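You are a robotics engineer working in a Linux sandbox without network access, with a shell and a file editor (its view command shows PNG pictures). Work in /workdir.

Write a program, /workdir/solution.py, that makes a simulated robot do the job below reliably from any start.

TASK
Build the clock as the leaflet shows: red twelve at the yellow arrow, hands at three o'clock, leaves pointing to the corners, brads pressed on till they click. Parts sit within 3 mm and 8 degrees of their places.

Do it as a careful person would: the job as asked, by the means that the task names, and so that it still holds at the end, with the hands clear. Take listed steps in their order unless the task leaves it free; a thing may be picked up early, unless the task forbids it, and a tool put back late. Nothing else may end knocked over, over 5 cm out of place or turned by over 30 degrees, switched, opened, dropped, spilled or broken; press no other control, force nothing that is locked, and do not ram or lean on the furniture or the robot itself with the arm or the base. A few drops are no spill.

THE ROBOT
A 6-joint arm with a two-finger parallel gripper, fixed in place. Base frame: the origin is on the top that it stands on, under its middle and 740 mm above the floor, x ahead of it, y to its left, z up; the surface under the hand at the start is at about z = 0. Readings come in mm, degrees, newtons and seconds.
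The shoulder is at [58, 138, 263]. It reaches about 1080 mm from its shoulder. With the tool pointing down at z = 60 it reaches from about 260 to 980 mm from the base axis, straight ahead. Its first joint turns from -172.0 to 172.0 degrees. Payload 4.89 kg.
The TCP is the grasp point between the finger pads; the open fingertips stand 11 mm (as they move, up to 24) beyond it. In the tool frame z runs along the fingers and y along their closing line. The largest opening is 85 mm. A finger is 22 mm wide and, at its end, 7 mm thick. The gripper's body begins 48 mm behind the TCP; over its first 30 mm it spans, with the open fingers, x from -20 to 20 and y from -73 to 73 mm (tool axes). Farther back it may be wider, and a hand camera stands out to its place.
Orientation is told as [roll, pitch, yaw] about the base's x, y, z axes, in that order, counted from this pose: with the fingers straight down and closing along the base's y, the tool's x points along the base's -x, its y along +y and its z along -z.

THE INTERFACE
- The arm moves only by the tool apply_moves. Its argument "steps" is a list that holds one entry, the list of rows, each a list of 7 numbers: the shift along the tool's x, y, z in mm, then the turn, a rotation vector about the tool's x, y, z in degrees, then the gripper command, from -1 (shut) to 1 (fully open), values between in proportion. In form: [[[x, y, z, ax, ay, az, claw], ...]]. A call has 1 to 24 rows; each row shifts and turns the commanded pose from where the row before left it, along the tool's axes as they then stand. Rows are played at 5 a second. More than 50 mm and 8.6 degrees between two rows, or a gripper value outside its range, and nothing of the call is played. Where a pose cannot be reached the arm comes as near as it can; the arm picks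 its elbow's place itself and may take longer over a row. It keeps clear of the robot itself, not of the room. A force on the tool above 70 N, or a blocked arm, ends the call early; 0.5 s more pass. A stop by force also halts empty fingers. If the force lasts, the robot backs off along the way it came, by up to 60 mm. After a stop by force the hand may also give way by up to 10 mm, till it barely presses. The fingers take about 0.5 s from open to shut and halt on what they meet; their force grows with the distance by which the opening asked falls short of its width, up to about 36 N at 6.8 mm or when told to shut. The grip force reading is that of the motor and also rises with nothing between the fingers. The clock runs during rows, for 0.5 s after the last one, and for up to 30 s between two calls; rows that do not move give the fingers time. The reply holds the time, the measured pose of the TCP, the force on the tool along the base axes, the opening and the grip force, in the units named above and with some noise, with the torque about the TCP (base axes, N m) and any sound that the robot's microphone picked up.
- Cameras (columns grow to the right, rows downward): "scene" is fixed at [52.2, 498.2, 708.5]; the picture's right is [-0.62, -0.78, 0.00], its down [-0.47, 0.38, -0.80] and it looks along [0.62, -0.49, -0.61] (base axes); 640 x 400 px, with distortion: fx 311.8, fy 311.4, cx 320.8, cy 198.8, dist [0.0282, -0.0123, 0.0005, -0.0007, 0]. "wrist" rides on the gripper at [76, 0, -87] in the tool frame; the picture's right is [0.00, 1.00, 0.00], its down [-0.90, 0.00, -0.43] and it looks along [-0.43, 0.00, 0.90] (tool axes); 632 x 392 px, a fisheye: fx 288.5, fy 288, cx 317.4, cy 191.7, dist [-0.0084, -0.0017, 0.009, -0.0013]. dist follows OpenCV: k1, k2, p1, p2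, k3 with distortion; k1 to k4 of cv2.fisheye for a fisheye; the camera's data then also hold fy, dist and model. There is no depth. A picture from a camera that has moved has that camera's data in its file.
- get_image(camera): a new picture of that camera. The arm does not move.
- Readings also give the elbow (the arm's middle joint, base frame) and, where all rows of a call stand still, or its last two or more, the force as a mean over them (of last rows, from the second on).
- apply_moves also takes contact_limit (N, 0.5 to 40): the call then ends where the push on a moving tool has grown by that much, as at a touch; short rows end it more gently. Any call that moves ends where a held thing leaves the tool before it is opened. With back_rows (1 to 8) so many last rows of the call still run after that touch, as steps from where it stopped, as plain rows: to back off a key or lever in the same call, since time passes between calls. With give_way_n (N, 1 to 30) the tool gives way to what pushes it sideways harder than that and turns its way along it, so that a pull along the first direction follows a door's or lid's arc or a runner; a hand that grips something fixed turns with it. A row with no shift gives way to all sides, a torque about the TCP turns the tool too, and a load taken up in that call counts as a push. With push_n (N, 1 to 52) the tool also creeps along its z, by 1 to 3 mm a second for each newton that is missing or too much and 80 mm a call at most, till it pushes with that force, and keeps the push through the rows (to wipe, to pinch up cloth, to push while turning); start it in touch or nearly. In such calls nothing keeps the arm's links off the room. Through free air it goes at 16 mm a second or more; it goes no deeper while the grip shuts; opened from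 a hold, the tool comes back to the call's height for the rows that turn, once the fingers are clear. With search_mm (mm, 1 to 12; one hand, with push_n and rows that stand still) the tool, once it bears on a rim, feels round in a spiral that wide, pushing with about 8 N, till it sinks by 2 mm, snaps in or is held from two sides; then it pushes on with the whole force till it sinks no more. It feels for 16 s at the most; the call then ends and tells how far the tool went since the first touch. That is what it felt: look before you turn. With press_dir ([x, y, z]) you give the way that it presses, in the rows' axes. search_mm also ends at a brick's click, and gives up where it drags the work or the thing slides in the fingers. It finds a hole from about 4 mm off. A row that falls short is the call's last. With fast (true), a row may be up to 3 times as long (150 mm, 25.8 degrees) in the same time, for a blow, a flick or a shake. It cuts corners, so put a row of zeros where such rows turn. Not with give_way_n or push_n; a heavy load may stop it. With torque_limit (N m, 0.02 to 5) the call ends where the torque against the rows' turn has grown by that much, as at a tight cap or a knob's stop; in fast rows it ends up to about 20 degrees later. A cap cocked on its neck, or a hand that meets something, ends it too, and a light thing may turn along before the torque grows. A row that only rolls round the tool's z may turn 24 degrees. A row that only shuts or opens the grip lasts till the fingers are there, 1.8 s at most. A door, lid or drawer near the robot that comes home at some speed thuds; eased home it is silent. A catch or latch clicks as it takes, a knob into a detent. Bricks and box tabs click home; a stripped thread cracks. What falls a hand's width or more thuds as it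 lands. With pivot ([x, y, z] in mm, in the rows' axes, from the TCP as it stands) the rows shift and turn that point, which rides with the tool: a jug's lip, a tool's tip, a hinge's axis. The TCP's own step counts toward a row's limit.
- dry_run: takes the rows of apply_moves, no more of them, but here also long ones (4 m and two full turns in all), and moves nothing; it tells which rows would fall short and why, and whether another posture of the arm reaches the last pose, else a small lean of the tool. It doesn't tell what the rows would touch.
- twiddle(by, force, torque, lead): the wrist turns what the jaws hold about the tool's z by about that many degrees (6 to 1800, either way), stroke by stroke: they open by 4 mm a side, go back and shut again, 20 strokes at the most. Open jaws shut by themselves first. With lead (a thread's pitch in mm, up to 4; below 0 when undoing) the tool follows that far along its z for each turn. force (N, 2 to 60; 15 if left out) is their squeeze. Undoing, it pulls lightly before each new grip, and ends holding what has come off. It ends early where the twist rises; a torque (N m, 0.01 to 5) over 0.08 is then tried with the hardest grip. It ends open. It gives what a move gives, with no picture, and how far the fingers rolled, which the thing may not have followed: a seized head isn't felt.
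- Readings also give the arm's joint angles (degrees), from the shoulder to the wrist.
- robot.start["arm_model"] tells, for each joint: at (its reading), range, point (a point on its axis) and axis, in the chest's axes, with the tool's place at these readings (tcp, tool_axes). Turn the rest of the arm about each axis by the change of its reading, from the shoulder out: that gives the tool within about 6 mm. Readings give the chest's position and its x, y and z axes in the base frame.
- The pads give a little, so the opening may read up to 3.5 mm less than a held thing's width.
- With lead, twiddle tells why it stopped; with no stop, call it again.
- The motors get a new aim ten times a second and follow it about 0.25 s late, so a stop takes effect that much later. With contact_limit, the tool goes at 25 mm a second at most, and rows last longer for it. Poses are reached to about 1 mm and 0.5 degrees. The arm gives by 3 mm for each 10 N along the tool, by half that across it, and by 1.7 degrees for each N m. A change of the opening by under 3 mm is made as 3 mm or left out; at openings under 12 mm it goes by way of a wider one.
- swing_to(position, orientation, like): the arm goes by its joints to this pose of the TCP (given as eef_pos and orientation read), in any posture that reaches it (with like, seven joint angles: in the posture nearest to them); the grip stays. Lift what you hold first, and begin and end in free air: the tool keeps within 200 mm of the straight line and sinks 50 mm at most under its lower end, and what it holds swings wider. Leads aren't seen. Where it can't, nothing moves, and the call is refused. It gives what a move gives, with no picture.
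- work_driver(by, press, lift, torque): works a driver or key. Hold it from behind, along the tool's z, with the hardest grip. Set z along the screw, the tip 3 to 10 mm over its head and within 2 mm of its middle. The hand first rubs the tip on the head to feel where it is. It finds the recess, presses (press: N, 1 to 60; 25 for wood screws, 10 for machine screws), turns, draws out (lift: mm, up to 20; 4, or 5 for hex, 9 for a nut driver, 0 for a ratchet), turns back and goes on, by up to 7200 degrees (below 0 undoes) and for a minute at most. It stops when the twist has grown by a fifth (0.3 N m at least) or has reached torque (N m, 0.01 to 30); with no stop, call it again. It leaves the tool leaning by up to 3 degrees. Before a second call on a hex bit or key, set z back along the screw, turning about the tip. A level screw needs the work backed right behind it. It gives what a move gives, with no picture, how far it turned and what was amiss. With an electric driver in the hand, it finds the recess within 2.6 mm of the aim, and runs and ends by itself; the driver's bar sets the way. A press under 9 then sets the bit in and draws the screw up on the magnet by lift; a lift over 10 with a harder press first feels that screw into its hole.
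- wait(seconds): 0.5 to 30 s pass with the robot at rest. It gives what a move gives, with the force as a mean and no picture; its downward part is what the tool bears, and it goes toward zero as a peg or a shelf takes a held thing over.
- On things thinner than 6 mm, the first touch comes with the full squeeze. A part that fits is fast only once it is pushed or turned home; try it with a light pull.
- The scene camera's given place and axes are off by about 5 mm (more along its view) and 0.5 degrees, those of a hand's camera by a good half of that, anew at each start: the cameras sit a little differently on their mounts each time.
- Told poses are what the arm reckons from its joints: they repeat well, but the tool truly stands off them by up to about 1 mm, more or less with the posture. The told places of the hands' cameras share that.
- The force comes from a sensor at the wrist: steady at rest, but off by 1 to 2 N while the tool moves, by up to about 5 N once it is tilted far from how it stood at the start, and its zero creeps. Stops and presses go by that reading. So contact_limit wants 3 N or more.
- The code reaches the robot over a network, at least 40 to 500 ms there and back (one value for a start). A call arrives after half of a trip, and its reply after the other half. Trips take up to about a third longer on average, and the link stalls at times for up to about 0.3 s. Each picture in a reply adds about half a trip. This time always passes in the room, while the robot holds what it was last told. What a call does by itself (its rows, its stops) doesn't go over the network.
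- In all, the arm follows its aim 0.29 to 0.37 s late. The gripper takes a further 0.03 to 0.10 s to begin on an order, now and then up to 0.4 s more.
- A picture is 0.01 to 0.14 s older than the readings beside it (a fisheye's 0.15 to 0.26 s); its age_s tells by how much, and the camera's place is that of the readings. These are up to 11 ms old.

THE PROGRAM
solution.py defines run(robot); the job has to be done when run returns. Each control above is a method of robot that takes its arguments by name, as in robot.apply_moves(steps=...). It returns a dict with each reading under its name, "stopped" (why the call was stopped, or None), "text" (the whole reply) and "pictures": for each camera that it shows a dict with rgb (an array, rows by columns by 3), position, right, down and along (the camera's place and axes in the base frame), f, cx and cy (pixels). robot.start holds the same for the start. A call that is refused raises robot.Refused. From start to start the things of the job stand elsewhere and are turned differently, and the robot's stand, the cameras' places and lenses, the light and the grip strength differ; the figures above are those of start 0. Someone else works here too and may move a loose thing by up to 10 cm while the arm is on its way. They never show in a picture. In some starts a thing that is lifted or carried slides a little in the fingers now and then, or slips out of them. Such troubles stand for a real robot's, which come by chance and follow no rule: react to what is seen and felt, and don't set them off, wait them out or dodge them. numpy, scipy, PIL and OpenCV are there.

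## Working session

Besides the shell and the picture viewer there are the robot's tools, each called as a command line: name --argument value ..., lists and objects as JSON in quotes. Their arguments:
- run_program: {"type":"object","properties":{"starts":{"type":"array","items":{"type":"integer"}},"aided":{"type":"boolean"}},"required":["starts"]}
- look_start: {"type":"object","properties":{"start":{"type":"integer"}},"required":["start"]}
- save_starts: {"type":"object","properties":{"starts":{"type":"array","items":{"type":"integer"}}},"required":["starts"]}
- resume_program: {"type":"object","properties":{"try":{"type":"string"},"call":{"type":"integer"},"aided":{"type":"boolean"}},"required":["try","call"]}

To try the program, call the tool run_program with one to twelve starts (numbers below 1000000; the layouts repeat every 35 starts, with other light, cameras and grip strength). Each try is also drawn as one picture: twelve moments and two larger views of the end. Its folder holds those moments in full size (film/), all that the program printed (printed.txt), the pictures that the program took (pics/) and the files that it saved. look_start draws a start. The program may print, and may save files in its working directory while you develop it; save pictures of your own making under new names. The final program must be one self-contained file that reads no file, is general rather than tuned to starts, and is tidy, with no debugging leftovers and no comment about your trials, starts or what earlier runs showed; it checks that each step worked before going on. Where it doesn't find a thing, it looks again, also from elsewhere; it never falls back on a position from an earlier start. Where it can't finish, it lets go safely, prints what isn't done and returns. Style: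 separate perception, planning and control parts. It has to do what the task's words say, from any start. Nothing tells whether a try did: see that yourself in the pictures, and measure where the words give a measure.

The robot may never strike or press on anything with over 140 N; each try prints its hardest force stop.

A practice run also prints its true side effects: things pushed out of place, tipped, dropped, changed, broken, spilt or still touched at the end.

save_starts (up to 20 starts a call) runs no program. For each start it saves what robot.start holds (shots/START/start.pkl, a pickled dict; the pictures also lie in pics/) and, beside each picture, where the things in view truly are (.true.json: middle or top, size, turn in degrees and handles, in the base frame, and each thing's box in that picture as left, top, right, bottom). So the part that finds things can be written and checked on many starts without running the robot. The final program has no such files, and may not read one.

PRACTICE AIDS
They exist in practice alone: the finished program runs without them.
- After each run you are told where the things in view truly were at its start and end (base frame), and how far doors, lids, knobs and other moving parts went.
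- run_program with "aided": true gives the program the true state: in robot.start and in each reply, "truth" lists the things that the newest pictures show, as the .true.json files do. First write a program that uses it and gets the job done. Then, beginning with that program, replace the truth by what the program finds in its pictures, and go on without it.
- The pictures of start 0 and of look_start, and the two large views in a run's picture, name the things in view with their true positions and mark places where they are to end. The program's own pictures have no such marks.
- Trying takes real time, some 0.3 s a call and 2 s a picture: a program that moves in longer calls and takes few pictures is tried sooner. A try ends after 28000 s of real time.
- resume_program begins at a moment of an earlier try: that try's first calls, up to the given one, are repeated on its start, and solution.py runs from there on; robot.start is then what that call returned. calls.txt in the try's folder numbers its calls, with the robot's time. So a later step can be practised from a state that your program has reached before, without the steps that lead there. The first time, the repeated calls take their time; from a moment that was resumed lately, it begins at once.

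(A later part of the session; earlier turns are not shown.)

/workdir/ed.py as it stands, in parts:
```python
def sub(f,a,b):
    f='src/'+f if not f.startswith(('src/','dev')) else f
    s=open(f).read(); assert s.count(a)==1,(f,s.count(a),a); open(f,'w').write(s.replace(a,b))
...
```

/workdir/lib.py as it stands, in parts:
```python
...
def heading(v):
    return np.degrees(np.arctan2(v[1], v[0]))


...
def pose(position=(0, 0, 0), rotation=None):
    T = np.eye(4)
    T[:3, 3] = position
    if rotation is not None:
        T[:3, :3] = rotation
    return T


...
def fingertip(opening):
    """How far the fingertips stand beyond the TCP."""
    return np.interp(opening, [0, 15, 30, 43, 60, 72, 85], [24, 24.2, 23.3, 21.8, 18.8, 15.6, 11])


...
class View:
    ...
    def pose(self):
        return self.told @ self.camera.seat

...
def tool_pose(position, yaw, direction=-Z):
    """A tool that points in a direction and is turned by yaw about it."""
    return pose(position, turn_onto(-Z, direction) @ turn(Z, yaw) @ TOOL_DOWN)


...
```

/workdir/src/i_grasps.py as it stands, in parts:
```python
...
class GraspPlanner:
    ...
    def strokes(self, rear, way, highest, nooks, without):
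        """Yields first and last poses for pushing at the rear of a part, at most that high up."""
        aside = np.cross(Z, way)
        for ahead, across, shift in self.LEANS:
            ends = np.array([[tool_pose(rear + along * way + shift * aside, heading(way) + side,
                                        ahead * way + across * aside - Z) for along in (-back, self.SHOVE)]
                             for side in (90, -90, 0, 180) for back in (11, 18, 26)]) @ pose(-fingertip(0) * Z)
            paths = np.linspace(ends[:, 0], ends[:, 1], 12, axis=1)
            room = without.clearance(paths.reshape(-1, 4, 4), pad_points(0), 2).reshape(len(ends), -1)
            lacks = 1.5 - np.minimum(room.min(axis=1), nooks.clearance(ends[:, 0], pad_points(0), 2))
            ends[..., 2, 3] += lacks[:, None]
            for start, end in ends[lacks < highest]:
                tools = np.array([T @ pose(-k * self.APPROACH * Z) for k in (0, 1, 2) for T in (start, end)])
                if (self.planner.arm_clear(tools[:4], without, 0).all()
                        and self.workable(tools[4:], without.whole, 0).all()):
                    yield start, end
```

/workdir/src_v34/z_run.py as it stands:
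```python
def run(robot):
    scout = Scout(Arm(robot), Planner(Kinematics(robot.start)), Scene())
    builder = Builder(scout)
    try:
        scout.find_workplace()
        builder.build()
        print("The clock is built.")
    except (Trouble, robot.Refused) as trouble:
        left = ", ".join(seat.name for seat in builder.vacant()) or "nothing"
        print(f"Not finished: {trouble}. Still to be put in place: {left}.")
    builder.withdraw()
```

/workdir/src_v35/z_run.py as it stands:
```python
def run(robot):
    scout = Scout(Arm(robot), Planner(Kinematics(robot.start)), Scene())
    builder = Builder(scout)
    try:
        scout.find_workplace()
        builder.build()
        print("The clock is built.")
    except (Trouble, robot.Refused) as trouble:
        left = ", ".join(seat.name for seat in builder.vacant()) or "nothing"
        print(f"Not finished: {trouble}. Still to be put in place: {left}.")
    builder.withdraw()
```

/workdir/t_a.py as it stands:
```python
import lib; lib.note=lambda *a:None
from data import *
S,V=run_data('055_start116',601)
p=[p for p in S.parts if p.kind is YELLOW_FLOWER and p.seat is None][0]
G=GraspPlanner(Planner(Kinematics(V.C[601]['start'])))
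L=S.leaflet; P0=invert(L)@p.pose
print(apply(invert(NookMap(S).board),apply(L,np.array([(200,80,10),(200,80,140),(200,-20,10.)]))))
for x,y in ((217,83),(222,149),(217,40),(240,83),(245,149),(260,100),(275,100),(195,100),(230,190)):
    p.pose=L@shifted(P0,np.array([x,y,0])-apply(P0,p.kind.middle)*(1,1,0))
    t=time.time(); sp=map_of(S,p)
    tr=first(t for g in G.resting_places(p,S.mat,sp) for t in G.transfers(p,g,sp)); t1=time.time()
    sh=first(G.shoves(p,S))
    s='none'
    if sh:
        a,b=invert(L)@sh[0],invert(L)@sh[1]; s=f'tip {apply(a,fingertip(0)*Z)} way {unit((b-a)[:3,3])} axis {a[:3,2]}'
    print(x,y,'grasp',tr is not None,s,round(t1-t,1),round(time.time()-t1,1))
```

```bash
cd /workdir && cat src/e_scene.py
```

```text
SURE, LIKELY, FAINT = 0.85, 0.6, 0.3    # the quality of a fit


class Part:
    """A part that has been found; seat is the place on the plaque that it has taken, if any."""

    def __init__(self, kind, placed, quality):
        self.kind, self.pose, self.quality, self.seat = kind, placed, quality, None
        self.close_views, self.failed, self.troubles, self.doubted = [], [], 0, False

    @property
    def middle(self):
        return apply(self.pose, self.kind.middle)

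    @property
    def tilt(self):
        return angle(self.pose[:3, 2], Z)

    @property
    def solid(self):
        return apply(self.pose, self.kind.solid)

    def covers(self, point, margin):
        """Whether the part's outline from above, widened by the margin, holds the point."""
        outline = cv2.convexHull(apply(self.pose, self.kind.corners)[:, :2].astype(np.float32))
        inside = cv2.pointPolygonTest(outline, tuple(map(float, point[:2])), True)
        return inside > -margin and (self.kind is not RING or inside < 18.5 + margin)


class Scene:
    """Where everything stands, as far as the pictures have shown."""

    BORDER = np.array([125, 125])

    def __init__(self):
        self.camera = Camera()
        self.plaque = self.mat = self.leaflet = None
        self.racks, self.parts = [], []

    def furniture(self):
        """Triangles of all that is neither a part nor flat."""
        pieces = [stand_triangles()]
        if self.plaque is not None:
            pieces += [apply(self.plaque, piece) for piece in PLAQUE_SOLID]
        if self.leaflet is not None:
            pieces.append(apply(self.leaflet, LEAFLET.triangles))
        pieces += [apply(T, rack_solid(half)) for T, half in zip(self.racks, RACK_HALVES)]
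        return np.concatenate(pieces)

    def screens(self, point, but=None, within=75):
        """Triangles of what may hide things near the point."""
        return [self.furniture()] + [
            part.solid for part in self.parts if part is not but
            and np.linalg.norm(part.middle - point) < within + part.kind.radius]

    def floor_at(self, points):
        """The height of the table, mat, rack, plaque or dial under each point."""
        points = np.atleast_2d(points)
        floor = np.zeros(len(points))
        for T, half in [(self.mat, MAT_HALF), *zip(self.racks, RACK_HALVES), (self.plaque, PLAQUE_HALF)]:
            floor[(np.abs(apply(invert(T), points)[:, :2]) < half).all(axis=1)] = T[2, 3]
        dial = RING.radius if any(part.seat is SEATS[0] for part in self.parts) else BOSS_RADIUS
        return floor + DIAL_HEIGHT * (np.linalg.norm(points[:, :2] - self.plaque[:2, 3], axis=1) < dial)

    def floors_round(self, point, reach):
        floors = self.floor_at(point + box_points((-reach, -reach, 0), (reach, reach, 0), reach / 3))
        return floors.min(), floors.max()

    def heap_round(self, point, reach, but=None):
        """The height of the highest part within reach of the point, on which another may lie."""
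        return max((part.solid[..., 2].max() for part in self.parts
                    if part is not but and part.covers(point, reach)), default=0)

    def on_workplace(self, points):
        return (np.abs(apply(invert(self.mat), points)[:, :2]) < MAT_HALF + self.BORDER).all(axis=1)

    def in_leaflet(self, point):
        """Whether the point lies in or just behind the leaflet's sheet, where no part can be."""
        across, up, ahead = apply(invert(self.leaflet), point - 6 * Z) @ turn(X, 90 - LEAFLET_LEAN)
        return abs(across) < LEAFLET_HALF[0] - 5 and up > -5 and -14 < ahead < 2

    def missing(self):
        """How many parts of each kind are still to be found."""
        counts = {kind: sum(seat.kind is kind for seat in SEATS)
                  - sum(part.kind is kind for part in self.parts) for kind in KINDS}
        return {kind: count for kind, count in counts.items() if count > 0}

    def move_plaque(self, placed):
        for part in self.parts:
            if part.seat is not None:
                part.pose = placed @ invert(self.plaque) @ part.pose
        self.plaque = placed

    # ---- the workplace ---------------------------------------------------------------

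    def find_plaque(self, views):
        """Looks for the plaque all over the table."""
        known = self.plaque is not None
        plan = Plan((450, 0), 600, 2.5, self.plaque[2, 3] if known else MAT_TOP + PLAQUE_THICKNESS)
        guesses = plan.best_places(plan.mosaic(views, [], 1.5), PLAQUE, range(0, 360, 4), 4)
        fits = [settle(PLAQUE, views, guess @ pose(rotation=turn(Z, half_turn)),
                       [9, 9, 0 if known else 5, 0, 0, 3], (8, 5, 3, 2))
                for guess in guesses for half_turn in (0, 180)]
        fits = [(T, score) for T, score in fits if score > 0.35 and arrow_shows(views, T)]
        if fits:
            self.move_plaque(max(fits, key=lambda fit: fit[1])[0])
        return bool(fits)

    def find_mat(self, views):
        """Takes the mat's colour from round the plaque, then finds the mat and the leaflet."""
        margin = box_points((-170, -130, -PLAQUE_THICKNESS), (170, 130, -PLAQUE_THICKNESS), 8)
        margin = apply(self.plaque, margin[(np.abs(margin[:, :2]) > (150, 115)).any(axis=1)])
        chroma = np.concatenate([sampled(view.layer("chroma"), view.project(margin)[None])[0][
            view.shows(margin), :2] for view in views])
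        crowd = (np.linalg.norm(chroma[:, None] - chroma[::4], axis=2) < 0.03).sum(axis=0)
        near = np.linalg.norm(chroma - chroma[::4][crowd.argmax()], axis=1) < 0.04
        self.camera.mat_chroma = np.median(chroma[near], axis=0)
        plan = Plan(self.plaque[:2, 3], 620, 4, MAT_TOP)
        guess = plan.best_places(plan.mosaic(views, ["mat"], 1.5), MAT, range(0, 180, 2), 1)[0]
        if guess[:3, 1] @ guess[:3, 3] < 0:
            guess = guess @ pose(rotation=turn(Z, 180))
        mat, score = settle(MAT, views, guess, [9, 9, 0, 0, 0, 3], (10, 6, 4, 2), ["mat"],
                            [self.furniture()])
        fits = [settle(LEAFLET, views, mat @ pose((x, MAT_HALF[1] + 10, -MAT_TOP)),
                       [15, 15, 0, 0, 0, 2], (15, 10, 6, 3), ["white"], [self.furniture()])
                for x in range(-200, 201, 40)]
        leaflet, leaflet_score = max(fits, key=lambda fit: fit[1])
        if min(score, leaflet_score) > 0.2:
            self.mat, self.leaflet = mat, leaflet
        return self.mat is not None

    def calibrate(self, views):
        """Fits the plaque's pose and the camera's seat on the hand together; False if the pictures
        don't all agree with that."""
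        def place(values, view):
            return invert(view.told @ nudged(np.eye(4), values[6:])) @ nudged(self.plaque, values)

        values, _ = align(PLAQUE, views, place, [8, 8, 8, 0.05, 0.05, 2, 4, 4, 4, 0.5, 0.5, 0.5],
                          (7, 5, 4, 2.5, 1.5, 1, 0.5, 0.3, 0.3))
        self.camera.seat, self.plaque = nudged(np.eye(4), values[6:]), nudged(self.plaque, values)
        scores = [settle(PLAQUE, [view], self.plaque, [0.1, 0.1, 0, 0, 0, 0], [0.3])[1] for view in views]
        agreed = len(views) > 3 and min(scores) > 0.35
        if not agreed:
            self.camera.seat = np.eye(4)
        return agreed

    def find_racks(self, views):
        """Refines the mat and the leaflet in closer pictures, and finds the racks on the mat."""
        self.racks, screens = [], [self.furniture()]
        self.mat = settle(MAT, views, self.mat, [9, 9, 0, 0, 0, 1], (6, 4, 2, 1, 0.5), ["mat"],
                          screens)[0]
        self.leaflet = settle(LEAFLET, views, self.leaflet, [8, 8, 0, 0, 0, 1], (6, 4, 2, 1),
                              ["white"], [stand_triangles()])[0]
        plan = Plan(self.mat[:2, 3], 460, 2, MAT_TOP + RACK_HEIGHT)
        fields = plan.mosaic(views, ["wood"], 1.5) * np.float32((0.3, 0.3, 1, 1))
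        taken = [(self.plaque, PLAQUE_HALF)]
        fields *= (np.abs(apply(invert(self.mat), plan.points)[..., :2]) < MAT_HALF).all(axis=2)[..., None]
        for shape, half in zip(RACKS, RACK_HALVES):
            for T, size in taken:
                fields[(np.abs(apply(invert(T), plan.points)[..., :2]) < np.add(size, 10)).all(axis=2)] = 0
            guess = plan.best_places(fields, shape, range(0, 180, 3), 1)[0]
            self.racks.append(settle(shape, views, guess, [9, 9, 0, 0, 0, 3], (4, 2, 1, 0.5),
                                     ["wood"], screens)[0])
            taken.append((self.racks[-1], half))

    # ---- the parts -------------------------------------------------------------------

    def hints(self, kinds, views):
        """For each kind, places where the pictures suggest such a part, the most striking first."""
        found, templates, furniture = {kind: [] for kind in kinds}, {}, self.furniture()
        colours = sorted({kind.colours[0] for kind in kinds})
        for view in views:
            reach = min(view.eye[2] - 14, 300)
            plan = Plan(view.eye + reach * view.pose[:3, :3] @ unit((0, -0.25, 1)), reach, 1.25, 14)
            fields = plan.fields(view, colours, 1.3)
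            for kind in kinds:
                if kind not in templates:
                    templates[kind] = hint_template(plan, kind)
                own = 2 + 2 * colours.index(kind.colours[0])
                scores, points = plan.peaks(
                    plan.match(fields[..., [0, 1, own, own + 1]], templates[kind]), 10, 0.04)
                if len(points):
                    points = self.landing(view.eye, points)
                    good = (self.on_workplace(points) & (angle(points - view.eye, -Z) < 50)
                            & ~hidden_behind(furniture, view.eye, points + 3 * Z))
                    if not kind.has_stem:
                        scores = np.where(points[:, 2] > MAT_TOP + 12, 0.5, 1) * scores
                    found[kind] += zip(scores[good], points[good])
        places = {kind: [] for kind in kinds}
        for kind in kinds:
            for _, point in sorted(found[kind], key=lambda peak: -peak[0]):
                if all(np.linalg.norm(point - other) > 12 for other in places[kind]):
                    places[kind].append(point)
        return places

    def landing(self, eye, points):
        """Where the lines of sight through the points first come a part's height above a floor."""
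        result = points.copy()
        for floor in (0, MAT_TOP, MAT_TOP + RACK_HEIGHT, *np.add(self.plaque[2, 3], (0, DIAL_HEIGHT))):
            there = eye + (points - eye) * ((floor + 9 - eye[2]) / (points[:, 2:] - eye[2]))
            landed = self.floor_at(there) > floor - 1
            result[landed] = there[landed]
        return result

    def fit(self, kind, views, centre, reach, known=None):
        """The part that best explains the pictures within reach of the centre, or None.

        known is the part that is being looked at anew, from close by."""
        screens, all_round = self.screens(centre, known), kind is BRAD and known is not None
        views = [view for view in views if view.shows(centre)[0]
                 and not hidden_behind(screens[0], view.eye, centre[None] + 4 * Z)[0]]
        if not views:
            return None
        views = sorted(views, key=lambda view: np.linalg.norm(view.eye - centre))[:3 + all_round]
        low, high = self.floors_round(centre, kind.radius + reach / 2)
        floors = (min(low, high - STEM) if high > MAT_TOP + 1 and kind.has_stem else low,
                  max(high, self.heap_round(centre, kind.radius / 2, known)))
        rotations = all_rotations(kind)
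        tilts = angle(rotations[:, :, 2], Z)
        groups = [(rotations[tilts < 1], 2), (rotations[tilts > 179], 1), (rotations, 4)]
        if all_round:
            groups.append((spins(range(0, 360, 10))[:, :3, :3] @ turn(Y, 88), 6))
        guesses = [guess for group, count in groups for guess in search(
            BRAD_BY_COLOUR if all_round else kind, views, centre, reach, group, floors, count)]
        if all_round:
            guesses = [max((brad_near(views, guess, screens) for guess in guesses),
                           key=lambda brad: brad.quality).pose]
        parts = [self.judge(kind, views, guess, screens) for guess in guesses]
        return max((part for part in parts if not self.in_leaflet(part.middle)),
                   key=lambda part: part.quality, default=None)

    def refit(self, part, views, reach):
        """A known part as the pictures show it now, or None; if in doubt, it is sought more widely."""
        kind, others = part.kind, [other for other in self.parts if other is not part]
        fits = [self.fit(kind, views, part.middle, reach, part)]
        if fits[0] is None or fits[0].quality < SURE:
            near = [hint for hint in self.hints([kind], views)[kind]
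                    if np.linalg.norm(hint - part.middle) < 80 and not claimed(hint, others)]
            fits += [self.fit(kind, views, hint, 11, part) for hint in near[:4]]
        return first(best_apart(filter(None, fits), others))

    def judge(self, kind, views, guess, screens):
        """The part near the guess: level if that fits as well, and rated by pictures and footing."""
        if kind is BRAD and angle(guess[:3, 2], Z) > 45:
            return brad_near(views, guess, screens)
        placed, score = refine(kind, views, guess, [3, 3, 3, 12, 12, 12], 2.5, screens)
        middle, up = apply(placed, kind.middle), -Z if kind.is_round and guess[2, 2] < 0 else Z
        if angle(placed[:3, 2], up) < 14 or angle(guess[:3, 2], up) < 1:
            level = pose(middle, turn_onto(placed[:3, 2], up) @ placed[:3, :3]) @ pose(-kind.middle)
            level, level_score = refine(kind, views, level, [2, 2, 2, 0, 0, 0 if kind.is_round else 8],
                                        1.6, screens)
            low, high = self.floors_round(middle, 0.7 * kind.radius)
            if level_score > score * (0.8 if low == high or kind.has_stem else 0.96):
                placed, score = level, level_score + 0.06
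        doubt = np.clip(0.03 * (abs(self.gap_under(kind, placed)) - 3), 0, 0.25)
        # Wood on the wooden table shows by its edges alone.
        colour = 2.5 * score - 1.2 if kind is BOBBIN else overlap(kind, views, placed)
        placed, marked = ring_as_printed(views, placed) if kind is RING else (placed, True)
        return Part(kind, placed, min(score + colour - doubt, np.inf if marked else LIKELY - 0.1))

    def gap_under(self, kind, placed):
        """How far a part in this pose hovers above the floor; a stem may stand in a hole."""
        corners = apply(placed, kind.corners)
        floors = self.floor_at(corners)
        in_hole = (kind.corners[:, 2] < -1) & (floors > MAT_TOP + 1)
        return np.min((corners[:, 2] - floors)[~in_hole])

    def measure(self, part, view):
        """Refines a loose part's pose from a close picture; False if it doesn't lie as was thought."""
        screens, kind = self.screens(part.middle, part), part.kind
        seen = self.judge(kind, [view], part.pose, screens)
        if seen.quality > LIKELY and part.close_views:
            seen = self.judge(kind, part.close_views + [view], part.pose, screens)
        note("measure", seen.quality, seen.middle - part.middle, misturn(kind, seen.pose, part.pose))
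        if seen.quality < LIKELY or np.linalg.norm(turn_between(seen.pose, part.pose)) > 6:
            return False
        if seen.tilt < 0.1:
            gap = self.gap_under(kind, part.pose)
            guess = pose(part.pose[:3, 3] - gap * Z * (abs(gap) < 2), seen.pose[:3, :3])
            seen.pose = refine(kind, [view], guess, [2, 2, 0, 0, 0, 0 if kind.is_round else 6],
                               2.5, screens)[0]
        else:
            gap, sight = self.gap_under(kind, seen.pose), seen.middle - view.eye
            way = sight / sight[2] if angle(sight, -Z) < 55 else Z
            note("gap", gap)
            seen.pose = shifted(seen.pose, -gap * (0 < gap < 3) * way)
        part.pose = seen.pose
        return True

    def in_hand(self, kind, view, grasp, width, wary):
        """The grasp as the picture shows it, or None if the part is not where the jaws took it.

        A sprig rolls and narrows in the jaws, any part may have slid down in them, and a stem
        that shows is found by its own outline."""
        tool, taken = view.tool, view.tool @ invert(grasp)
        frame = pose(apply(tool, (fingertip(width) - 5) * Z), turn(Z, heading(tool[:3, 1]) - 90))
        aside, spin = 1 if kind.is_soft else 0.1, 0 if kind.is_round else 6
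        ahead, up = (1, 0) if angle(frame[:3, 3] - view.eye, -Z) < 60 else (0, 1.5)

        def squash(placed):
            extent = min(width, np.ptp(apply(placed, kind.shape.vertices) @ tool[:3, 1]))
            narrowed = min(1, view.opening / extent) if kind.is_soft else 1
            return tool @ np.diag([1, narrowed, 1, 1]) @ invert(tool)

        def best(guesses, freedom):
            return max((refine(kind, [view], guess, freedom, 1.6, (), frame, squash(guess))
                        for guess in guesses), key=lambda fit: fit[1])

        rolls = turns_about(3.5 * Y, np.sign(grasp[0, 1] * grasp[1, 1]) * np.arange(0, 28, 9))
        rolls = rolls if kind.is_soft else spins([0] if kind.is_round else range(-15, 16, 5))
        placed, score = best(taken @ rolls,
                             [ahead * (0.2 if kind in CLOCK_HANDS else 1), aside, up, 0, 0, spin])
        turned = pose(taken[:3, 3], placed[:3, :3])
        slid, slid_score = best([shifted(turned, -drop * Z) for drop in (0, 3, 6)],
                                [0.3 * ahead, aside, 2, 0, 4, spin])
        note("in hand", score, slid_score, (placed - taken)[:3, 3] @ frame[:3, :3], turn_between(taken, placed)[2], (slid - taken)[:3, 3] @ frame[:3, :3], turn_between(taken, slid) @ (frame[:3, :3].T @ taken[:3, :3]).T)
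        if slid_score > (1.15 if wary else 1.5) * score + 0.02:
            placed, score = slid, slid_score
        if kind.has_stem and not stem_hidden(kind, grasp[None])[0]:
            end, drawn = apply(placed, -STEM * Z), squash(placed)
            seen, match = stem_end(view, drawn @ placed)
            ray = apply(np.linalg.inv(drawn), seen) - view.eye
            weighted = ray * (1, 1, 8 if ahead else 1)
            seen = view.eye + ray * (weighted @ (end - view.eye)) / (weighted @ ray)
            note("stem", match, (seen - end) @ frame[:3, :3])
            placed = shifted(placed, (seen - end) * (match > 0.88))
        if kind is RING:
            placed = turned_to_twelve([view], placed)[0]
        return invert(placed) @ tool if score > 0.15 else None

    def on_seat(self, part, seat, views):
        """The part as it sits on the axis of a seat, at whatever height and however turned."""
        kind, home = part.kind, self.plaque @ seat.pose
        screens = self.screens(home[:3, 3], part)

        def fitted(rotation):
            guesses = [pose(home[:3, 3] + height * Z, rotation)
                       for height in np.arange(0, seat.entry + 3, 3)]
            fits = [refine(kind, views, guess, [0.4, 0.4, 2, 0, 0, 0 if kind.is_round else 8], 1.6,
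                           screens, pose(guess[:3, 3])) for guess in guesses]
            return [Part(kind, placed, score + overlap(kind, views, placed)) for placed, score in fits]

        fits = fitted(turn_onto(part.pose[:3, 2], Z) @ part.pose[:3, :3])
        if not kind.is_round and len(views) > 1 and max(fit.quality for fit in fits) < SURE:
            foot = home[2, 3] + kind.corners[:, 2].min()
            for guess in search(kind, views, home[:3, 3], 10, spins(range(0, 360, 6))[:, :3, :3],
                                (foot, foot), 2):
                fits += fitted(guess[:3, :3])
        seen = max(fits, key=lambda fit: fit.quality)
        if kind is RING:
            placed, score = refine(kind, views, seen.pose, [2, 2, 2, 3, 3, 0], 4, screens)
            seen = Part(kind, turned_to_twelve(views, placed)[0], score + overlap(kind, views, placed))
        note("on seat", seen.quality, (seen.pose - home)[:3, 3], turn_between(home, seen.pose))
        return seen

    def is_home(self, part, seat):
        """Whether the part is all the way down in the seat, however it is turned there."""
        off = (part.pose - self.plaque @ seat.pose)[:3, 3]
        if part.kind is BOBBIN and part.tilt > 90:
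            off += 2 * apply(pose(rotation=part.pose[:3, :3]), BOBBIN.middle)
        tilt = min(part.tilt, 180 - part.tilt) if part.kind is BOBBIN else part.tilt
        aside, above = (3.6, 1.6) if part.kind is RING else (2.2, 2.4)
        return np.linalg.norm(off[:2]) < aside and -3 < off[2] < above and tilt < 4

    def askew(self, part, seat):
        """By how much a part in a seat is turned from the way that it has to point."""
        return 0.0 if seat.any_turn else turn_between(self.plaque @ seat.pose, part.pose)[2]

    def sits(self, part, seat):
        return self.is_home(part, seat) and abs(self.askew(part, seat)) < 6.5

    def follow_plaque(self, views, screens=()):
        """Brings the plaque's pose up to date; False if it isn't about where it was.

        A jump has to fit clearly better than a small shift; a faint shift is taken over in part."""
        screens = [*screens, *(part.solid for part in self.parts if part.seat is not None)]
        shift = settle(PLAQUE, views, self.plaque, [1, 1, 0, 0, 0, 0.5], (1, 0.5, 0.3), (), screens)
        jump = settle(PLAQUE, views, self.plaque, [3, 3, 0, 0, 0, 1], (4, 2.5, 1.5, 1, 0.5, 0.3),
                      (), screens)
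        jumped = jump[1] > max(shift[1] + 0.06, 0.35)
        placed, score = jump if jumped else shift
        note("plaque", score, (placed - self.plaque)[:3, 3], "JUMP" * bool(jumped))
        if score > 0.25:
            trust = 1 if jumped else np.clip((score - 0.35) / 0.3, 0.2, 1)
            self.move_plaque(blend(self.plaque, placed, trust))
        return score > 0.25

    def find_parts(self, wanted, views):
        """Adds at most so many parts of each kind to the known ones; gives the doubtful fits."""
        doubtful = []
        for kind, hints in self.hints(list(wanted), views).items():
            fits, tries = [], wanted[kind] + (16 if kind in (BOBBIN, BRAD) or len(wanted) < 4 else 5)
            for hint in hints:
                sure = best_apart([fit for fit in fits if fit.quality > SURE], self.parts)
                if not tries or len(sure) >= wanted[kind]:
                    break
                if not claimed(hint, self.parts + sure):
                    tries -= 1
                    fits += filter(None, [self.fit(kind, views, hint, 11)])
            fits = best_apart(fits, self.parts)
            self.parts += [fit for fit in fits[:wanted[kind]] if fit.quality > SURE]
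            doubtful += [fit for fit in fits[:wanted[kind] + 2] if FAINT < fit.quality <= SURE]
        return sorted(doubtful, key=lambda fit: -fit.quality)


def claimed(point, parts):
    """Whether the point lies in or under one of the parts."""
    return any(part.covers(point, 1) and point[2] - part.middle[2] < (8 if part.seat is SEATS[0] else 14)
               for part in parts)


def best_apart(fits, known):
    """The fits, best first, without those that lie in a better one or in a known part."""
    chosen = []
    for fit in sorted(fits, key=lambda fit: -fit.quality):
        if not claimed(fit.middle, known + chosen):
            chosen.append(fit)
    return chosen


def hint_template(plan, kind):
    """A part from above, turned every way; only parts of dull colours are sought by their edges."""
    shape = kind.shape if kind.spot is None else Shape([rod(kind.spot, 0, 1)])
    template = plan.template(shape, range(0, 360, 10), kind.middle * (kind.spot is None))
    template[..., :2] *= 1.0 if kind in (BOBBIN, BRAD) else 0.15
    return template


def arrow_shows(views, plaque):
    """Whether there is something yellow where the plaque in this pose has its arrow."""
    arrow = apply(plaque, [ARROW])
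    return any(sampled(view.layer("chroma"), view.project(arrow)[None])[0, 0, 1] > 0.5
               for view in views if view.shows(arrow)[0])


def brad_near(views, guess, screens):
    """The brad near the guess, rated alike whichever way up it lies."""
    placed, score = refine(BRAD_BY_EDGES, views, guess, [2, 2, 1, 5, 5, 12], 2.5, screens)
    return Part(BRAD, placed, 2 * score + overlap(BRAD_BY_COLOUR, views, placed))


def dial_band(views, ring):
    """For each view, the chroma at every degree of the ring's face, and which degrees show."""
    around = spins(range(360))[:, :3, 0]
    band = apply(ring, np.arange(46, 60, 0.5)[:, None, None] * around + 8 * Z)
    for view in views:
        pixels = view.project(band)
        shown = sampled(view.layer("open"), pixels).min(axis=0) > 0.9
        if shown.any() and angle(ring[:3, 2], view.eye - ring[:3, 3]) < 80:
            yield sampled(view.layer("chroma"), pixels), shown


def turned_to_twelve(views, ring):
    """The ring's pose with its y toward the red twelve if that shows, and whether it does."""
    redness, looks = np.zeros(360), np.full(360, 1e-3)
    for chroma, shown in dial_band(views, ring):
        red = chroma[..., 0].mean(axis=0)
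        redness += shown * (red - np.median(red[shown]))
        looks += shown
    redness = ndimage.gaussian_filter1d(redness / looks, 4, mode="wrap")
    twelve = redness.argmax()
    if redness[twelve] < 0.1 or np.take(looks, range(twelve - 10, twelve + 11), mode="wrap").min() < 1:
        return ring, False
    return ring @ pose(rotation=turn(Z, twelve - 90)), True


def face_is_blank(views, ring):
    """Whether most of the ring's face shows, and no numerals on it."""
    for chroma, shown in dial_band(views, ring):
        light = chroma[8:-8, :, 2].mean(axis=0)
        print_depth = ndimage.grey_closing(light, 15, mode="wrap") - light
        if shown.mean() > 0.6 and print_depth[shown].mean() < 0.025:
            return True
    return False


def ring_as_printed(views, ring):
    """The ring's pose as the print on its face tells it, and whether it does."""
    over = pose(2 * RING.middle, turn(X, 180))
    for placed in (ring, ring @ over):
        turned, marked = turned_to_twelve(views, placed)
        if marked or face_is_blank(views, placed):
            return (turned if marked else placed @ over), True
    return ring, False
```

```bash
cd /workdir && cat > e1.py <<'E'
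from ed import sub
sub('src/i_grasps.py','''            ends = np.array([[tool_pose(rear + along * way + shift * aside, heading(way) + side,
                                        ahead * way + across * aside - Z) for along in (-back, self.SHOVE)]
                             for side in (90, -90, 0, 180) for back in (11, 18, 26)]) @ pose(-fingertip(0) * Z)
''','''            tips = np.array([[tool_pose(rear + along * way + shift * aside, heading(way) + side,
                                        ahead * way + across * aside - Z) for along in (-back, self.SHOVE)]
                             for side in (90, -90, 0, 180) for back in (11, 18, 26)])
            ends = tips @ pose(-fingertip(0) * Z)
''')
sub('src/z_run.py','''    except (Trouble, robot.Refused) as trouble:
''','''    except Exception as trouble:    # whatever it was, the hand still has to let go and get clear
''')
E
PYTHONPATH=. python3 e1.py; ./build.sh; OMP_NUM_THREADS=1 python3 t_a.py | head -5; cp -r src src_v36; python3 mk.py dev_run.py
```

```text
[[200.    65.12  47.53]
 [200.     2.1  161.23]
 [200.   -22.34  -0.95]]
217 83 grasp False tip [202.52  57.72  15.61] way [0.5  0.87 0.  ] axis [-0.86  0.16 -0.49] 0.7 5.0
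222 149 grasp False tip [186.64 148.87  18.18] way [1. 0. 0.] axis [-0.71 -0.   -0.71] 0.5 0.5
```

run_program --starts '[115,119,121,122,123,124,125,151]' --aided true

```text
start 115: the program ran to its end; ended at 1710 s after 1219 calls; force stops 0; side effects: none; picture: runs/057_start115/film.png
truly, at the start (base frame, mm): clock plaque middle [450.0, -275.0, 35.0], turned -180.0 degrees; cream dial ring middle [215.0, -285.0, 12.0], turned -140.0 degrees; short hour hand middle [654.0, -245.0, 13.0], turned -90.0 degrees; long minute hand middle [748.0, -245.0, 12.0], turned -90.0 degrees; gold gear middle [650.0, -415.0, 14.0], turned -180.0 degrees; teal gear middle [673.0, -283.0, 14.0], turned -175.0 degrees; orange gear middle [879.0, -446.0, 12.0], turned 35.0 degrees; white gear middle [798.0, -271.0, 14.0], turned 106.0 degrees; red cast flower middle [203.0, -490.0, 13.0], turned 123.0 degrees; yellow cast flower middle [66.0, -527.0, 16.0], turned 153.0 degrees; red cast flower middle [32.0, -509.0, 16.0], turned -76.0 degrees; blue cast flower middle [339.0, -436.0, 24.0], turned -22.0 degrees; green leaf sprig middle [86.0, -259.0, 26.0], turned 90.0 degrees; green leaf sprig middle [105.0, -532.0, 14.0], turned -70.0 degrees; silver brad middle [538.0, -427.0, 14.0], turned -142.0 degrees; silver brad middle [492.0, -391.0, 14.0], turned -30.0 degrees
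truly, at the end (base frame, mm): clock plaque middle [451.0, -275.0, 35.0], turned -180.0 degrees; cream dial ring middle [450.0, -274.0, 32.0], turned 179.0 degrees; short hour hand middle [437.0, -276.0, 43.0], turned 98.0 degrees; long minute hand middle [456.0, -297.0, 51.0], turned -168.0 degrees; gold gear middle [548.0, -327.0, 34.0], turned 180.0 degrees; teal gear middle [541.0, -215.0, 35.0], turned -155.0 degrees; orange gear middle [539.0, -272.0, 47.0], turned -11.0 degrees; wooden bobbin middle [506.0, -343.0, 35.0], turned 42.0 degrees; white gear middle [506.0, -344.0, 47.0], turned 127.0 degrees; wooden bobbin middle [539.0, -271.0, 35.0], turned 42.0 degrees; red cast flower middle [390.0, -207.0, 30.0], turned 31.0 degrees; yellow cast flower middle [353.0, -249.0, 30.0], turned -175.0 degrees; red cast flower middle [353.0, -303.0, 30.0], turned 14.0 degrees; blue cast flower middle [391.0, -343.0, 30.0], turned -53.0 degrees; green leaf sprig middle [332.0, -358.0, 28.0], turned 133.0 degrees; green leaf sprig middle [333.0, -190.0, 28.0], turned 47.0 degrees
dial ring: the part has slipped out of the fingers
teal gear: the part does not seem to lie as it did
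teal gear: the part does not seem to lie as it did
white gear: the part has slipped out of the fingers
minute hand: the part has slipped out of the fingers
yellow flower: the part has slipped out of the fingers
audit ['minute hand']
audit ['hour hand', 'minute hand']
audit ['minute hand']
audit ['hour hand', 'minute hand']
audit ['hour hand', 'minute hand']
FAILED the hour hand does not sit as it should

start 119: the program ran to its end; ended at 1152 s after 781 calls; force stops 0; side effects: none; picture: runs/057_start119/film.png
truly, at the start (base frame, mm): clock plaque middle [442.0, 53.0, 35.0], turned -135.0 degrees; cream dial ring middle [283.0, -120.0, 12.0], turned -95.0 degrees; short hour hand middle [565.0, 218.0, 13.0], turned -45.0 degrees; long minute hand middle [632.0, 285.0, 12.0], turned -45.0 degrees; gold gear middle [667.0, 83.0, 14.0], turned -137.0 degrees; teal gear middle [624.0, 167.0, 14.0], turned 19.0 degrees; orange gear middle [892.0, 213.0, 11.0], turned -133.0 degrees; wooden bobbin middle [714.0, 113.0, 15.0], turned -101.0 degrees; white gear middle [768.0, 302.0, 14.0], turned 161.0 degrees; wooden bobbin middle [791.0, 133.0, 15.0], turned -104.0 degrees; red cast flower middle [254.0, -349.0, 24.0], turned 94.0 degrees; yellow cast flower middle [302.0, -393.0, 16.0], turned -59.0 degrees; red cast flower middle [197.0, -313.0, 16.0], turned 60.0 degrees; blue cast flower middle [464.0, -136.0, 18.0], turned 16.0 degrees; green leaf sprig middle [173.0, -193.0, 26.0], turned 135.0 degrees; green leaf sprig middle [263.0, -273.0, 22.0], turned 73.0 degrees
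truly, at the end (base frame, mm): clock plaque middle [442.0, 53.0, 35.0], turned -135.0 degrees; cream dial ring middle [442.0, 52.0, 32.0], turned -136.0 degrees; short hour hand middle [433.0, 44.0, 43.0], turned 132.0 degrees; long minute hand middle [459.0, 36.0, 51.0], turned -134.0 degrees; gold gear middle [548.0, 84.0, 34.0], turned -137.0 degrees; teal gear middle [468.0, 161.0, 34.0], turned 20.0 degrees; orange gear middle [502.0, 117.0, 47.0], turned -150.0 degrees; wooden bobbin middle [502.0, 117.0, 35.0], turned -104.0 degrees; white gear middle [529.0, 43.0, 47.0], turned 132.0 degrees; wooden bobbin middle [530.0, 43.0, 35.0], turned -129.0 degrees; red cast flower middle [392.0, -36.0, 30.0], turned 137.0 degrees; yellow cast flower middle [355.0, 2.0, 30.0], turned -75.0 degrees; red cast flower middle [353.0, 58.0, 30.0], turned 29.0 degrees; blue cast flower middle [448.0, -37.0, 30.0], turned -58.0 degrees; green leaf sprig middle [418.0, -90.0, 28.0], turned 178.0 degrees; green leaf sprig middle [300.0, 29.0, 28.0], turned 92.0 degrees
BUILT

start 121: the program ran to its end; ended at 1166 s after 821 calls; force stops 0; side effects: none; picture: runs/057_start121/film.png
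truly, at the start (base frame, mm): clock plaque middle [442.0, 53.0, 35.0], turned -135.0 degrees; cream dial ring middle [283.0, -120.0, 12.0], turned -95.0 degrees; short hour hand middle [565.0, 218.0, 13.0], turned -45.0 degrees; long minute hand middle [632.0, 285.0, 12.0], turned -45.0 degrees; gold gear middle [682.0, 95.0, 14.0], turned -135.0 degrees; teal gear middle [602.0, 189.0, 14.0], turned 63.0 degrees; orange gear middle [748.0, 151.0, 14.0], turned -44.0 degrees; wooden bobbin middle [768.0, 339.0, 7.0], turned -93.0 degrees; white gear middle [690.0, 211.0, 14.0], turned 138.0 degrees; wooden bobbin middle [652.0, 261.0, 15.0], turned -4.0 degrees; red cast flower middle [279.0, -399.0, 16.0], turned -90.0 degrees; yellow cast flower middle [286.0, -315.0, 28.0], turned -135.0 degrees; red cast flower middle [361.0, -347.0, 16.0], turned 60.0 degrees; blue cast flower middle [435.0, -166.0, 28.0], turned -135.0 degrees; green leaf sprig middle [173.0, -193.0, 26.0], turned 135.0 degrees; green leaf sprig middle [179.0, -323.0, 15.0], turned 28.0 degrees
truly, at the end (base frame, mm): clock plaque middle [440.0, 111.0, 35.0], turned -133.0 degrees; cream dial ring middle [440.0, 110.0, 32.0], turned -133.0 degrees; short hour hand middle [431.0, 102.0, 43.0], turned 138.0 degrees; long minute hand middle [456.0, 95.0, 51.0], turned -133.0 degrees; gold gear middle [544.0, 146.0, 34.0], turned -133.0 degrees; teal gear middle [462.0, 221.0, 34.0], turned 83.0 degrees; orange gear middle [497.0, 177.0, 47.0], turned -38.0 degrees; wooden bobbin middle [498.0, 178.0, 35.0], turned -155.0 degrees; white gear middle [528.0, 105.0, 47.0], turned 140.0 degrees; wooden bobbin middle [528.0, 105.0, 35.0], turned -20.0 degrees; red cast flower middle [394.0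, 20.0, 30.0], turned -58.0 degrees; yellow cast flower middle [354.0, 57.0, 30.0], turned -133.0 degrees; red cast flower middle [351.0, 113.0, 30.0], turned 62.0 degrees; blue cast flower middle [449.0, 21.0, 30.0], turned -134.0 degrees; green leaf sprig middle [419.0, -33.0, 28.0], turned -179.0 degrees; green leaf sprig middle [298.0, 83.0, 28.0], turned 94.0 degrees
lower leaves: the part did not go into its seat
BUILT

start 122: the program ran to its end; ended at 944 s after 717 calls; force stops 0; side effects: none; picture: runs/057_start122/film.png
truly, at the start (base frame, mm): clock plaque middle [442.0, 53.0, 35.0], turned -135.0 degrees; cream dial ring middle [283.0, -120.0, 12.0], turned -95.0 degrees; short hour hand middle [565.0, 218.0, 13.0], turned -45.0 degrees; long minute hand middle [631.0, 285.0, 12.0], turned -45.0 degrees; gold gear middle [682.0, 95.0, 14.0], turned -135.0 degrees; teal gear middle [598.0, 202.0, 14.0], turned -166.0 degrees; orange gear middle [686.0, 242.0, 14.0], turned 135.0 degrees; wooden bobbin middle [713.0, 318.0, 15.0], turned 73.0 degrees; white gear middle [825.0, 105.0, 6.0], turned -96.0 degrees; wooden bobbin middle [762.0, 136.0, 15.0], turned -55.0 degrees; red cast flower middle [348.0, -345.0, 16.0], turned -112.0 degrees; yellow cast flower middle [310.0, -410.0, 16.0], turned 30.0 degrees; red cast flower middle [251.0, -356.0, 16.0], turned 114.0 degrees; blue cast flower middle [435.0, -166.0, 28.0], turned -135.0 degrees; green leaf sprig middle [173.0, -193.0, 26.0], turned 135.0 degrees; green leaf sprig middle [195.0, -289.0, 9.0], turned -40.0 degrees
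truly, at the end (base frame, mm): clock plaque middle [442.0, 53.0, 35.0], turned -135.0 degrees; cream dial ring middle [442.0, 53.0, 32.0], turned -135.0 degrees; short hour hand middle [432.0, 44.0, 43.0], turned 132.0 degrees; long minute hand middle [459.0, 37.0, 51.0], turned -134.0 degrees; gold gear middle [547.0, 85.0, 34.0], turned -135.0 degrees; teal gear middle [468.0, 161.0, 34.0], turned -164.0 degrees; orange gear middle [502.0, 118.0, 47.0], turned 119.0 degrees; wooden bobbin middle [502.0, 117.0, 35.0], turned 74.0 degrees; white gear middle [529.0, 44.0, 47.0], turned -111.0 degrees; wooden bobbin middle [529.0, 43.0, 35.0], turned -76.0 degrees; red cast flower middle [352.0, 58.0, 30.0], turned 172.0 degrees; yellow cast flower middle [354.0, 2.0, 30.0], turned 17.0 degrees; red cast flower middle [393.0, -36.0, 30.0], turned 142.0 degrees; blue cast flower middle [447.0, -37.0, 30.0], turned -135.0 degrees; green leaf sprig middle [417.0, -90.0, 28.0], turned 175.0 degrees; green leaf sprig middle [298.0, 29.0, 28.0], turned 93.0 degrees
BUILT

start 123: the program ran to its end; ended at 1030 s after 808 calls; force stops 0; side effects: none; picture: runs/057_start123/film.png
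truly, at the start (base frame, mm): clock plaque middle [513.0, 124.0, 35.0], turned -135.0 degrees; cream dial ring middle [354.0, -49.0, 12.0], turned -95.0 degrees; short hour hand middle [635.0, 289.0, 13.0], turned -45.0 degrees; long minute hand middle [702.0, 356.0, 12.0], turned -45.0 degrees; gold gear middle [753.0, 166.0, 14.0], turned -135.0 degrees; teal gear middle [689.0, 230.0, 14.0], turned -135.0 degrees; orange gear middle [936.0, 279.0, 14.0], turned 80.0 degrees; wooden bobbin middle [879.0, 227.0, 15.0], turned 174.0 degrees; white gear middle [759.0, 261.0, 14.0], turned 26.0 degrees; wooden bobbin middle [851.0, 399.0, 7.0], turned 103.0 degrees; red cast flower middle [429.0, -267.0, 16.0], turned -124.0 degrees; yellow cast flower middle [496.0, -206.0, 16.0], turned 138.0 degrees; red cast flower middle [333.0, -284.0, 24.0], turned 42.0 degrees; blue cast flower middle [506.0, -95.0, 28.0], turned -135.0 degrees; green leaf sprig middle [244.0, -122.0, 26.0], turned 135.0 degrees; green leaf sprig middle [250.0, -257.0, 12.0], turned 12.0 degrees
truly, at the end (base frame, mm): clock plaque middle [521.0, 153.0, 35.0], turned -134.0 degrees; cream dial ring middle [520.0, 153.0, 32.0], turned -134.0 degrees; short hour hand middle [511.0, 143.0, 43.0], turned 134.0 degrees; long minute hand middle [537.0, 136.0, 51.0], turned -136.0 degrees; gold gear middle [625.0, 187.0, 34.0], turned -134.0 degrees; teal gear middle [545.0, 261.0, 34.0], turned -135.0 degrees; orange gear middle [580.0, 219.0, 47.0], turned 82.0 degrees; wooden bobbin middle [608.0, 145.0, 35.0], turned 173.0 degrees; white gear middle [609.0, 145.0, 47.0], turned 13.0 degrees; wooden bobbin middle [579.0, 218.0, 35.0], turned 76.0 degrees; red cast flower middle [431.0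, 156.0, 30.0], turned -66.0 degrees; yellow cast flower middle [434.0, 100.0, 30.0], turned 165.0 degrees; red cast flower middle [473.0, 63.0, 30.0], turned 133.0 degrees; blue cast flower middle [528.0, 62.0, 30.0], turned -149.0 degrees; green leaf sprig middle [499.0, 9.0, 28.0], turned 179.0 degrees; green leaf sprig middle [379.0, 127.0, 28.0], turned 93.0 degrees
BUILT

start 124: the program ran to its end; ended at 1174 s after 890 calls; force stops 0; side effects: none; picture: runs/057_start124/film.png
truly, at the start (base frame, mm): clock plaque middle [513.0, 124.0, 35.0], turned -135.0 degrees; cream dial ring middle [354.0, -49.0, 12.0], turned -95.0 degrees; short hour hand middle [635.0, 289.0, 13.0], turned -45.0 degrees; long minute hand middle [702.0, 356.0, 12.0], turned -45.0 degrees; gold gear middle [753.0, 166.0, 14.0], turned -135.0 degrees; teal gear middle [689.0, 230.0, 14.0], turned -135.0 degrees; orange gear middle [867.0, 372.0, 13.0], turned 166.0 degrees; wooden bobbin middle [844.0, 214.0, 15.0], turned 143.0 degrees; white gear middle [735.0, 339.0, 14.0], turned 180.0 degrees; wooden bobbin middle [796.0, 262.0, 15.0], turned -28.0 degrees; red cast flower middle [457.0, -240.0, 16.0], turned 131.0 degrees; yellow cast flower middle [357.0, -244.0, 28.0], turned -135.0 degrees; red cast flower middle [355.0, -321.0, 16.0], turned -25.0 degrees; blue cast flower middle [536.0, -76.0, 19.0], turned 135.0 degrees; green leaf sprig middle [244.0, -122.0, 26.0], turned 135.0 degrees; green leaf sprig middle [294.0, -172.0, 26.0], turned 135.0 degrees
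truly, at the end (base frame, mm): clock plaque middle [513.0, 124.0, 35.0], turned -135.0 degrees; cream dial ring middle [513.0, 124.0, 32.0], turned -136.0 degrees; short hour hand middle [503.0, 115.0, 43.0], turned 137.0 degrees; long minute hand middle [529.0, 108.0, 51.0], turned -134.0 degrees; gold gear middle [618.0, 155.0, 34.0], turned -135.0 degrees; teal gear middle [539.0, 232.0, 34.0], turned -136.0 degrees; orange gear middle [573.0, 188.0, 47.0], turned 137.0 degrees; wooden bobbin middle [573.0, 188.0, 35.0], turned 144.0 degrees; white gear middle [600.0, 115.0, 47.0], turned 162.0 degrees; wooden bobbin middle [600.0, 114.0, 35.0], turned -42.0 degrees; red cast flower middle [424.0, 129.0, 30.0], turned 174.0 degrees; yellow cast flower middle [425.0, 74.0, 30.0], turned -90.0 degrees; red cast flower middle [463.0, 35.0, 30.0], turned 24.0 degrees; blue cast flower middle [518.0, 33.0, 30.0], turned 152.0 degrees; green leaf sprig middle [487.0, -19.0, 28.0], turned 178.0 degrees; green leaf sprig middle [369.0, 101.0, 28.0], turned 92.0 degrees
dial ring: the part does not seem to lie as it did
dial ring: the part has slipped out of the fingers
minute hand: the part has slipped out of the fingers
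brad of the teal gear: there is no way to grip the part
brad of the hands: the part does not seem to lie as it did
brad of the hands: the jaws did not close on the part as planned
BUILT

start 125: the program ran to its end; ended at 952 s after 750 calls; force stops 0; side effects: none; picture: runs/057_start125/film.png
truly, at the start (base frame, mm): clock plaque middle [442.0, 53.0, 35.0], turned -135.0 degrees; cream dial ring middle [283.0, -120.0, 12.0], turned -95.0 degrees; short hour hand middle [565.0, 218.0, 13.0], turned -45.0 degrees; long minute hand middle [631.0, 285.0, 12.0], turned -45.0 degrees; gold gear middle [672.0, 132.0, 14.0], turned -96.0 degrees; teal gear middle [578.0, 162.0, 14.0], turned 41.0 degrees; orange gear middle [718.0, 220.0, 14.0], turned -129.0 degrees; wooden bobbin middle [791.0, 260.0, 15.0], turned -16.0 degrees; white gear middle [876.0, 188.0, 11.0], turned 30.0 degrees; wooden bobbin middle [757.0, 99.0, 15.0], turned 86.0 degrees; red cast flower middle [359.0, -199.0, 24.0], turned -86.0 degrees; yellow cast flower middle [348.0, -361.0, 16.0], turned 48.0 degrees; red cast flower middle [243.0, -359.0, 16.0], turned 162.0 degrees; blue cast flower middle [435.0, -166.0, 28.0], turned -135.0 degrees; green leaf sprig middle [173.0, -193.0, 26.0], turned 135.0 degrees; green leaf sprig middle [210.0, -258.0, 20.0], turned 5.0 degrees
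truly, at the end (base frame, mm): clock plaque middle [442.0, 53.0, 35.0], turned -135.0 degrees; cream dial ring middle [442.0, 52.0, 32.0], turned -136.0 degrees; short hour hand middle [432.0, 43.0, 43.0], turned 135.0 degrees; long minute hand middle [458.0, 36.0, 51.0], turned -135.0 degrees; gold gear middle [547.0, 85.0, 34.0], turned -97.0 degrees; teal gear middle [469.0, 161.0, 34.0], turned 40.0 degrees; orange gear middle [502.0, 118.0, 47.0], turned -129.0 degrees; wooden bobbin middle [502.0, 118.0, 35.0], turned -22.0 degrees; white gear middle [530.0, 44.0, 47.0], turned 90.0 degrees; wooden bobbin middle [529.0, 44.0, 35.0], turned 115.0 degrees; red cast flower middle [392.0, -36.0, 30.0], turned -56.0 degrees; yellow cast flower middle [354.0, 2.0, 30.0], turned 34.0 degrees; red cast flower middle [352.0, 59.0, 30.0], turned 101.0 degrees; blue cast flower middle [448.0, -37.0, 30.0], turned -134.0 degrees; green leaf sprig middle [418.0, -90.0, 28.0], turned 179.0 degrees; green leaf sprig middle [300.0, 29.0, 28.0], turned 92.0 degrees
brad of the gold gear: the jaws did not close on the part as planned
upper red flower: the hand found no way to the part
BUILT

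start 151: the program ran to its end; ended at 1272 s after 865 calls; force stops 0; side effects: none; picture: runs/057_start151/film.png
truly, at the start (base frame, mm): clock plaque middle [477.0, 88.0, 35.0], turned -135.0 degrees; cream dial ring middle [318.0, -85.0, 12.0], turned -95.0 degrees; short hour hand middle [600.0, 253.0, 13.0], turned -45.0 degrees; long minute hand middle [667.0, 320.0, 12.0], turned -45.0 degrees; gold gear middle [719.0, 144.0, 14.0], turned 103.0 degrees; teal gear middle [654.0, 194.0, 14.0], turned -135.0 degrees; orange gear middle [760.0, 303.0, 14.0], turned 134.0 degrees; wooden bobbin middle [829.0, 216.0, 15.0], turned -49.0 degrees; white gear middle [843.0, 337.0, 11.0], turned -43.0 degrees; wooden bobbin middle [885.0, 234.0, 15.0], turned 19.0 degrees; red cast flower middle [327.0, -354.0, 10.0], turned 149.0 degrees; yellow cast flower middle [522.0, -262.0, 10.0], turned 56.0 degrees; red cast flower middle [387.0, -316.0, 16.0], turned -10.0 degrees; blue cast flower middle [470.0, -131.0, 28.0], turned -135.0 degrees; green leaf sprig middle [209.0, -158.0, 26.0], turned 135.0 degrees; green leaf sprig middle [258.0, -207.0, 26.0], turned 135.0 degrees
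truly, at the end (base frame, mm): clock plaque middle [478.0, 89.0, 35.0], turned -135.0 degrees; cream dial ring middle [478.0, 88.0, 32.0], turned -136.0 degrees; short hour hand middle [468.0, 80.0, 43.0], turned 136.0 degrees; long minute hand middle [494.0, 73.0, 51.0], turned -135.0 degrees; gold gear middle [583.0, 121.0, 34.0], turned 104.0 degrees; teal gear middle [504.0, 198.0, 34.0], turned -120.0 degrees; orange gear middle [538.0, 154.0, 47.0], turned 118.0 degrees; wooden bobbin middle [538.0, 153.0, 35.0], turned -26.0 degrees; white gear middle [565.0, 80.0, 47.0], turned -87.0 degrees; wooden bobbin middle [565.0, 80.0, 35.0], turned 21.0 degrees; red cast flower middle [388.0, 94.0, 30.0], turned 118.0 degrees; yellow cast flower middle [390.0, 38.0, 30.0], turned -178.0 degrees; red cast flower middle [429.0, -1.0, 30.0], turned 34.0 degrees; blue cast flower middle [484.0, -2.0, 30.0], turned -150.0 degrees; green leaf sprig middle [336.0, 65.0, 28.0], turned 94.0 degrees; green leaf sprig middle [453.0, -54.0, 28.0], turned 178.0 degrees
lower red flower: the part does not seem to lie as it did
BUILT
```

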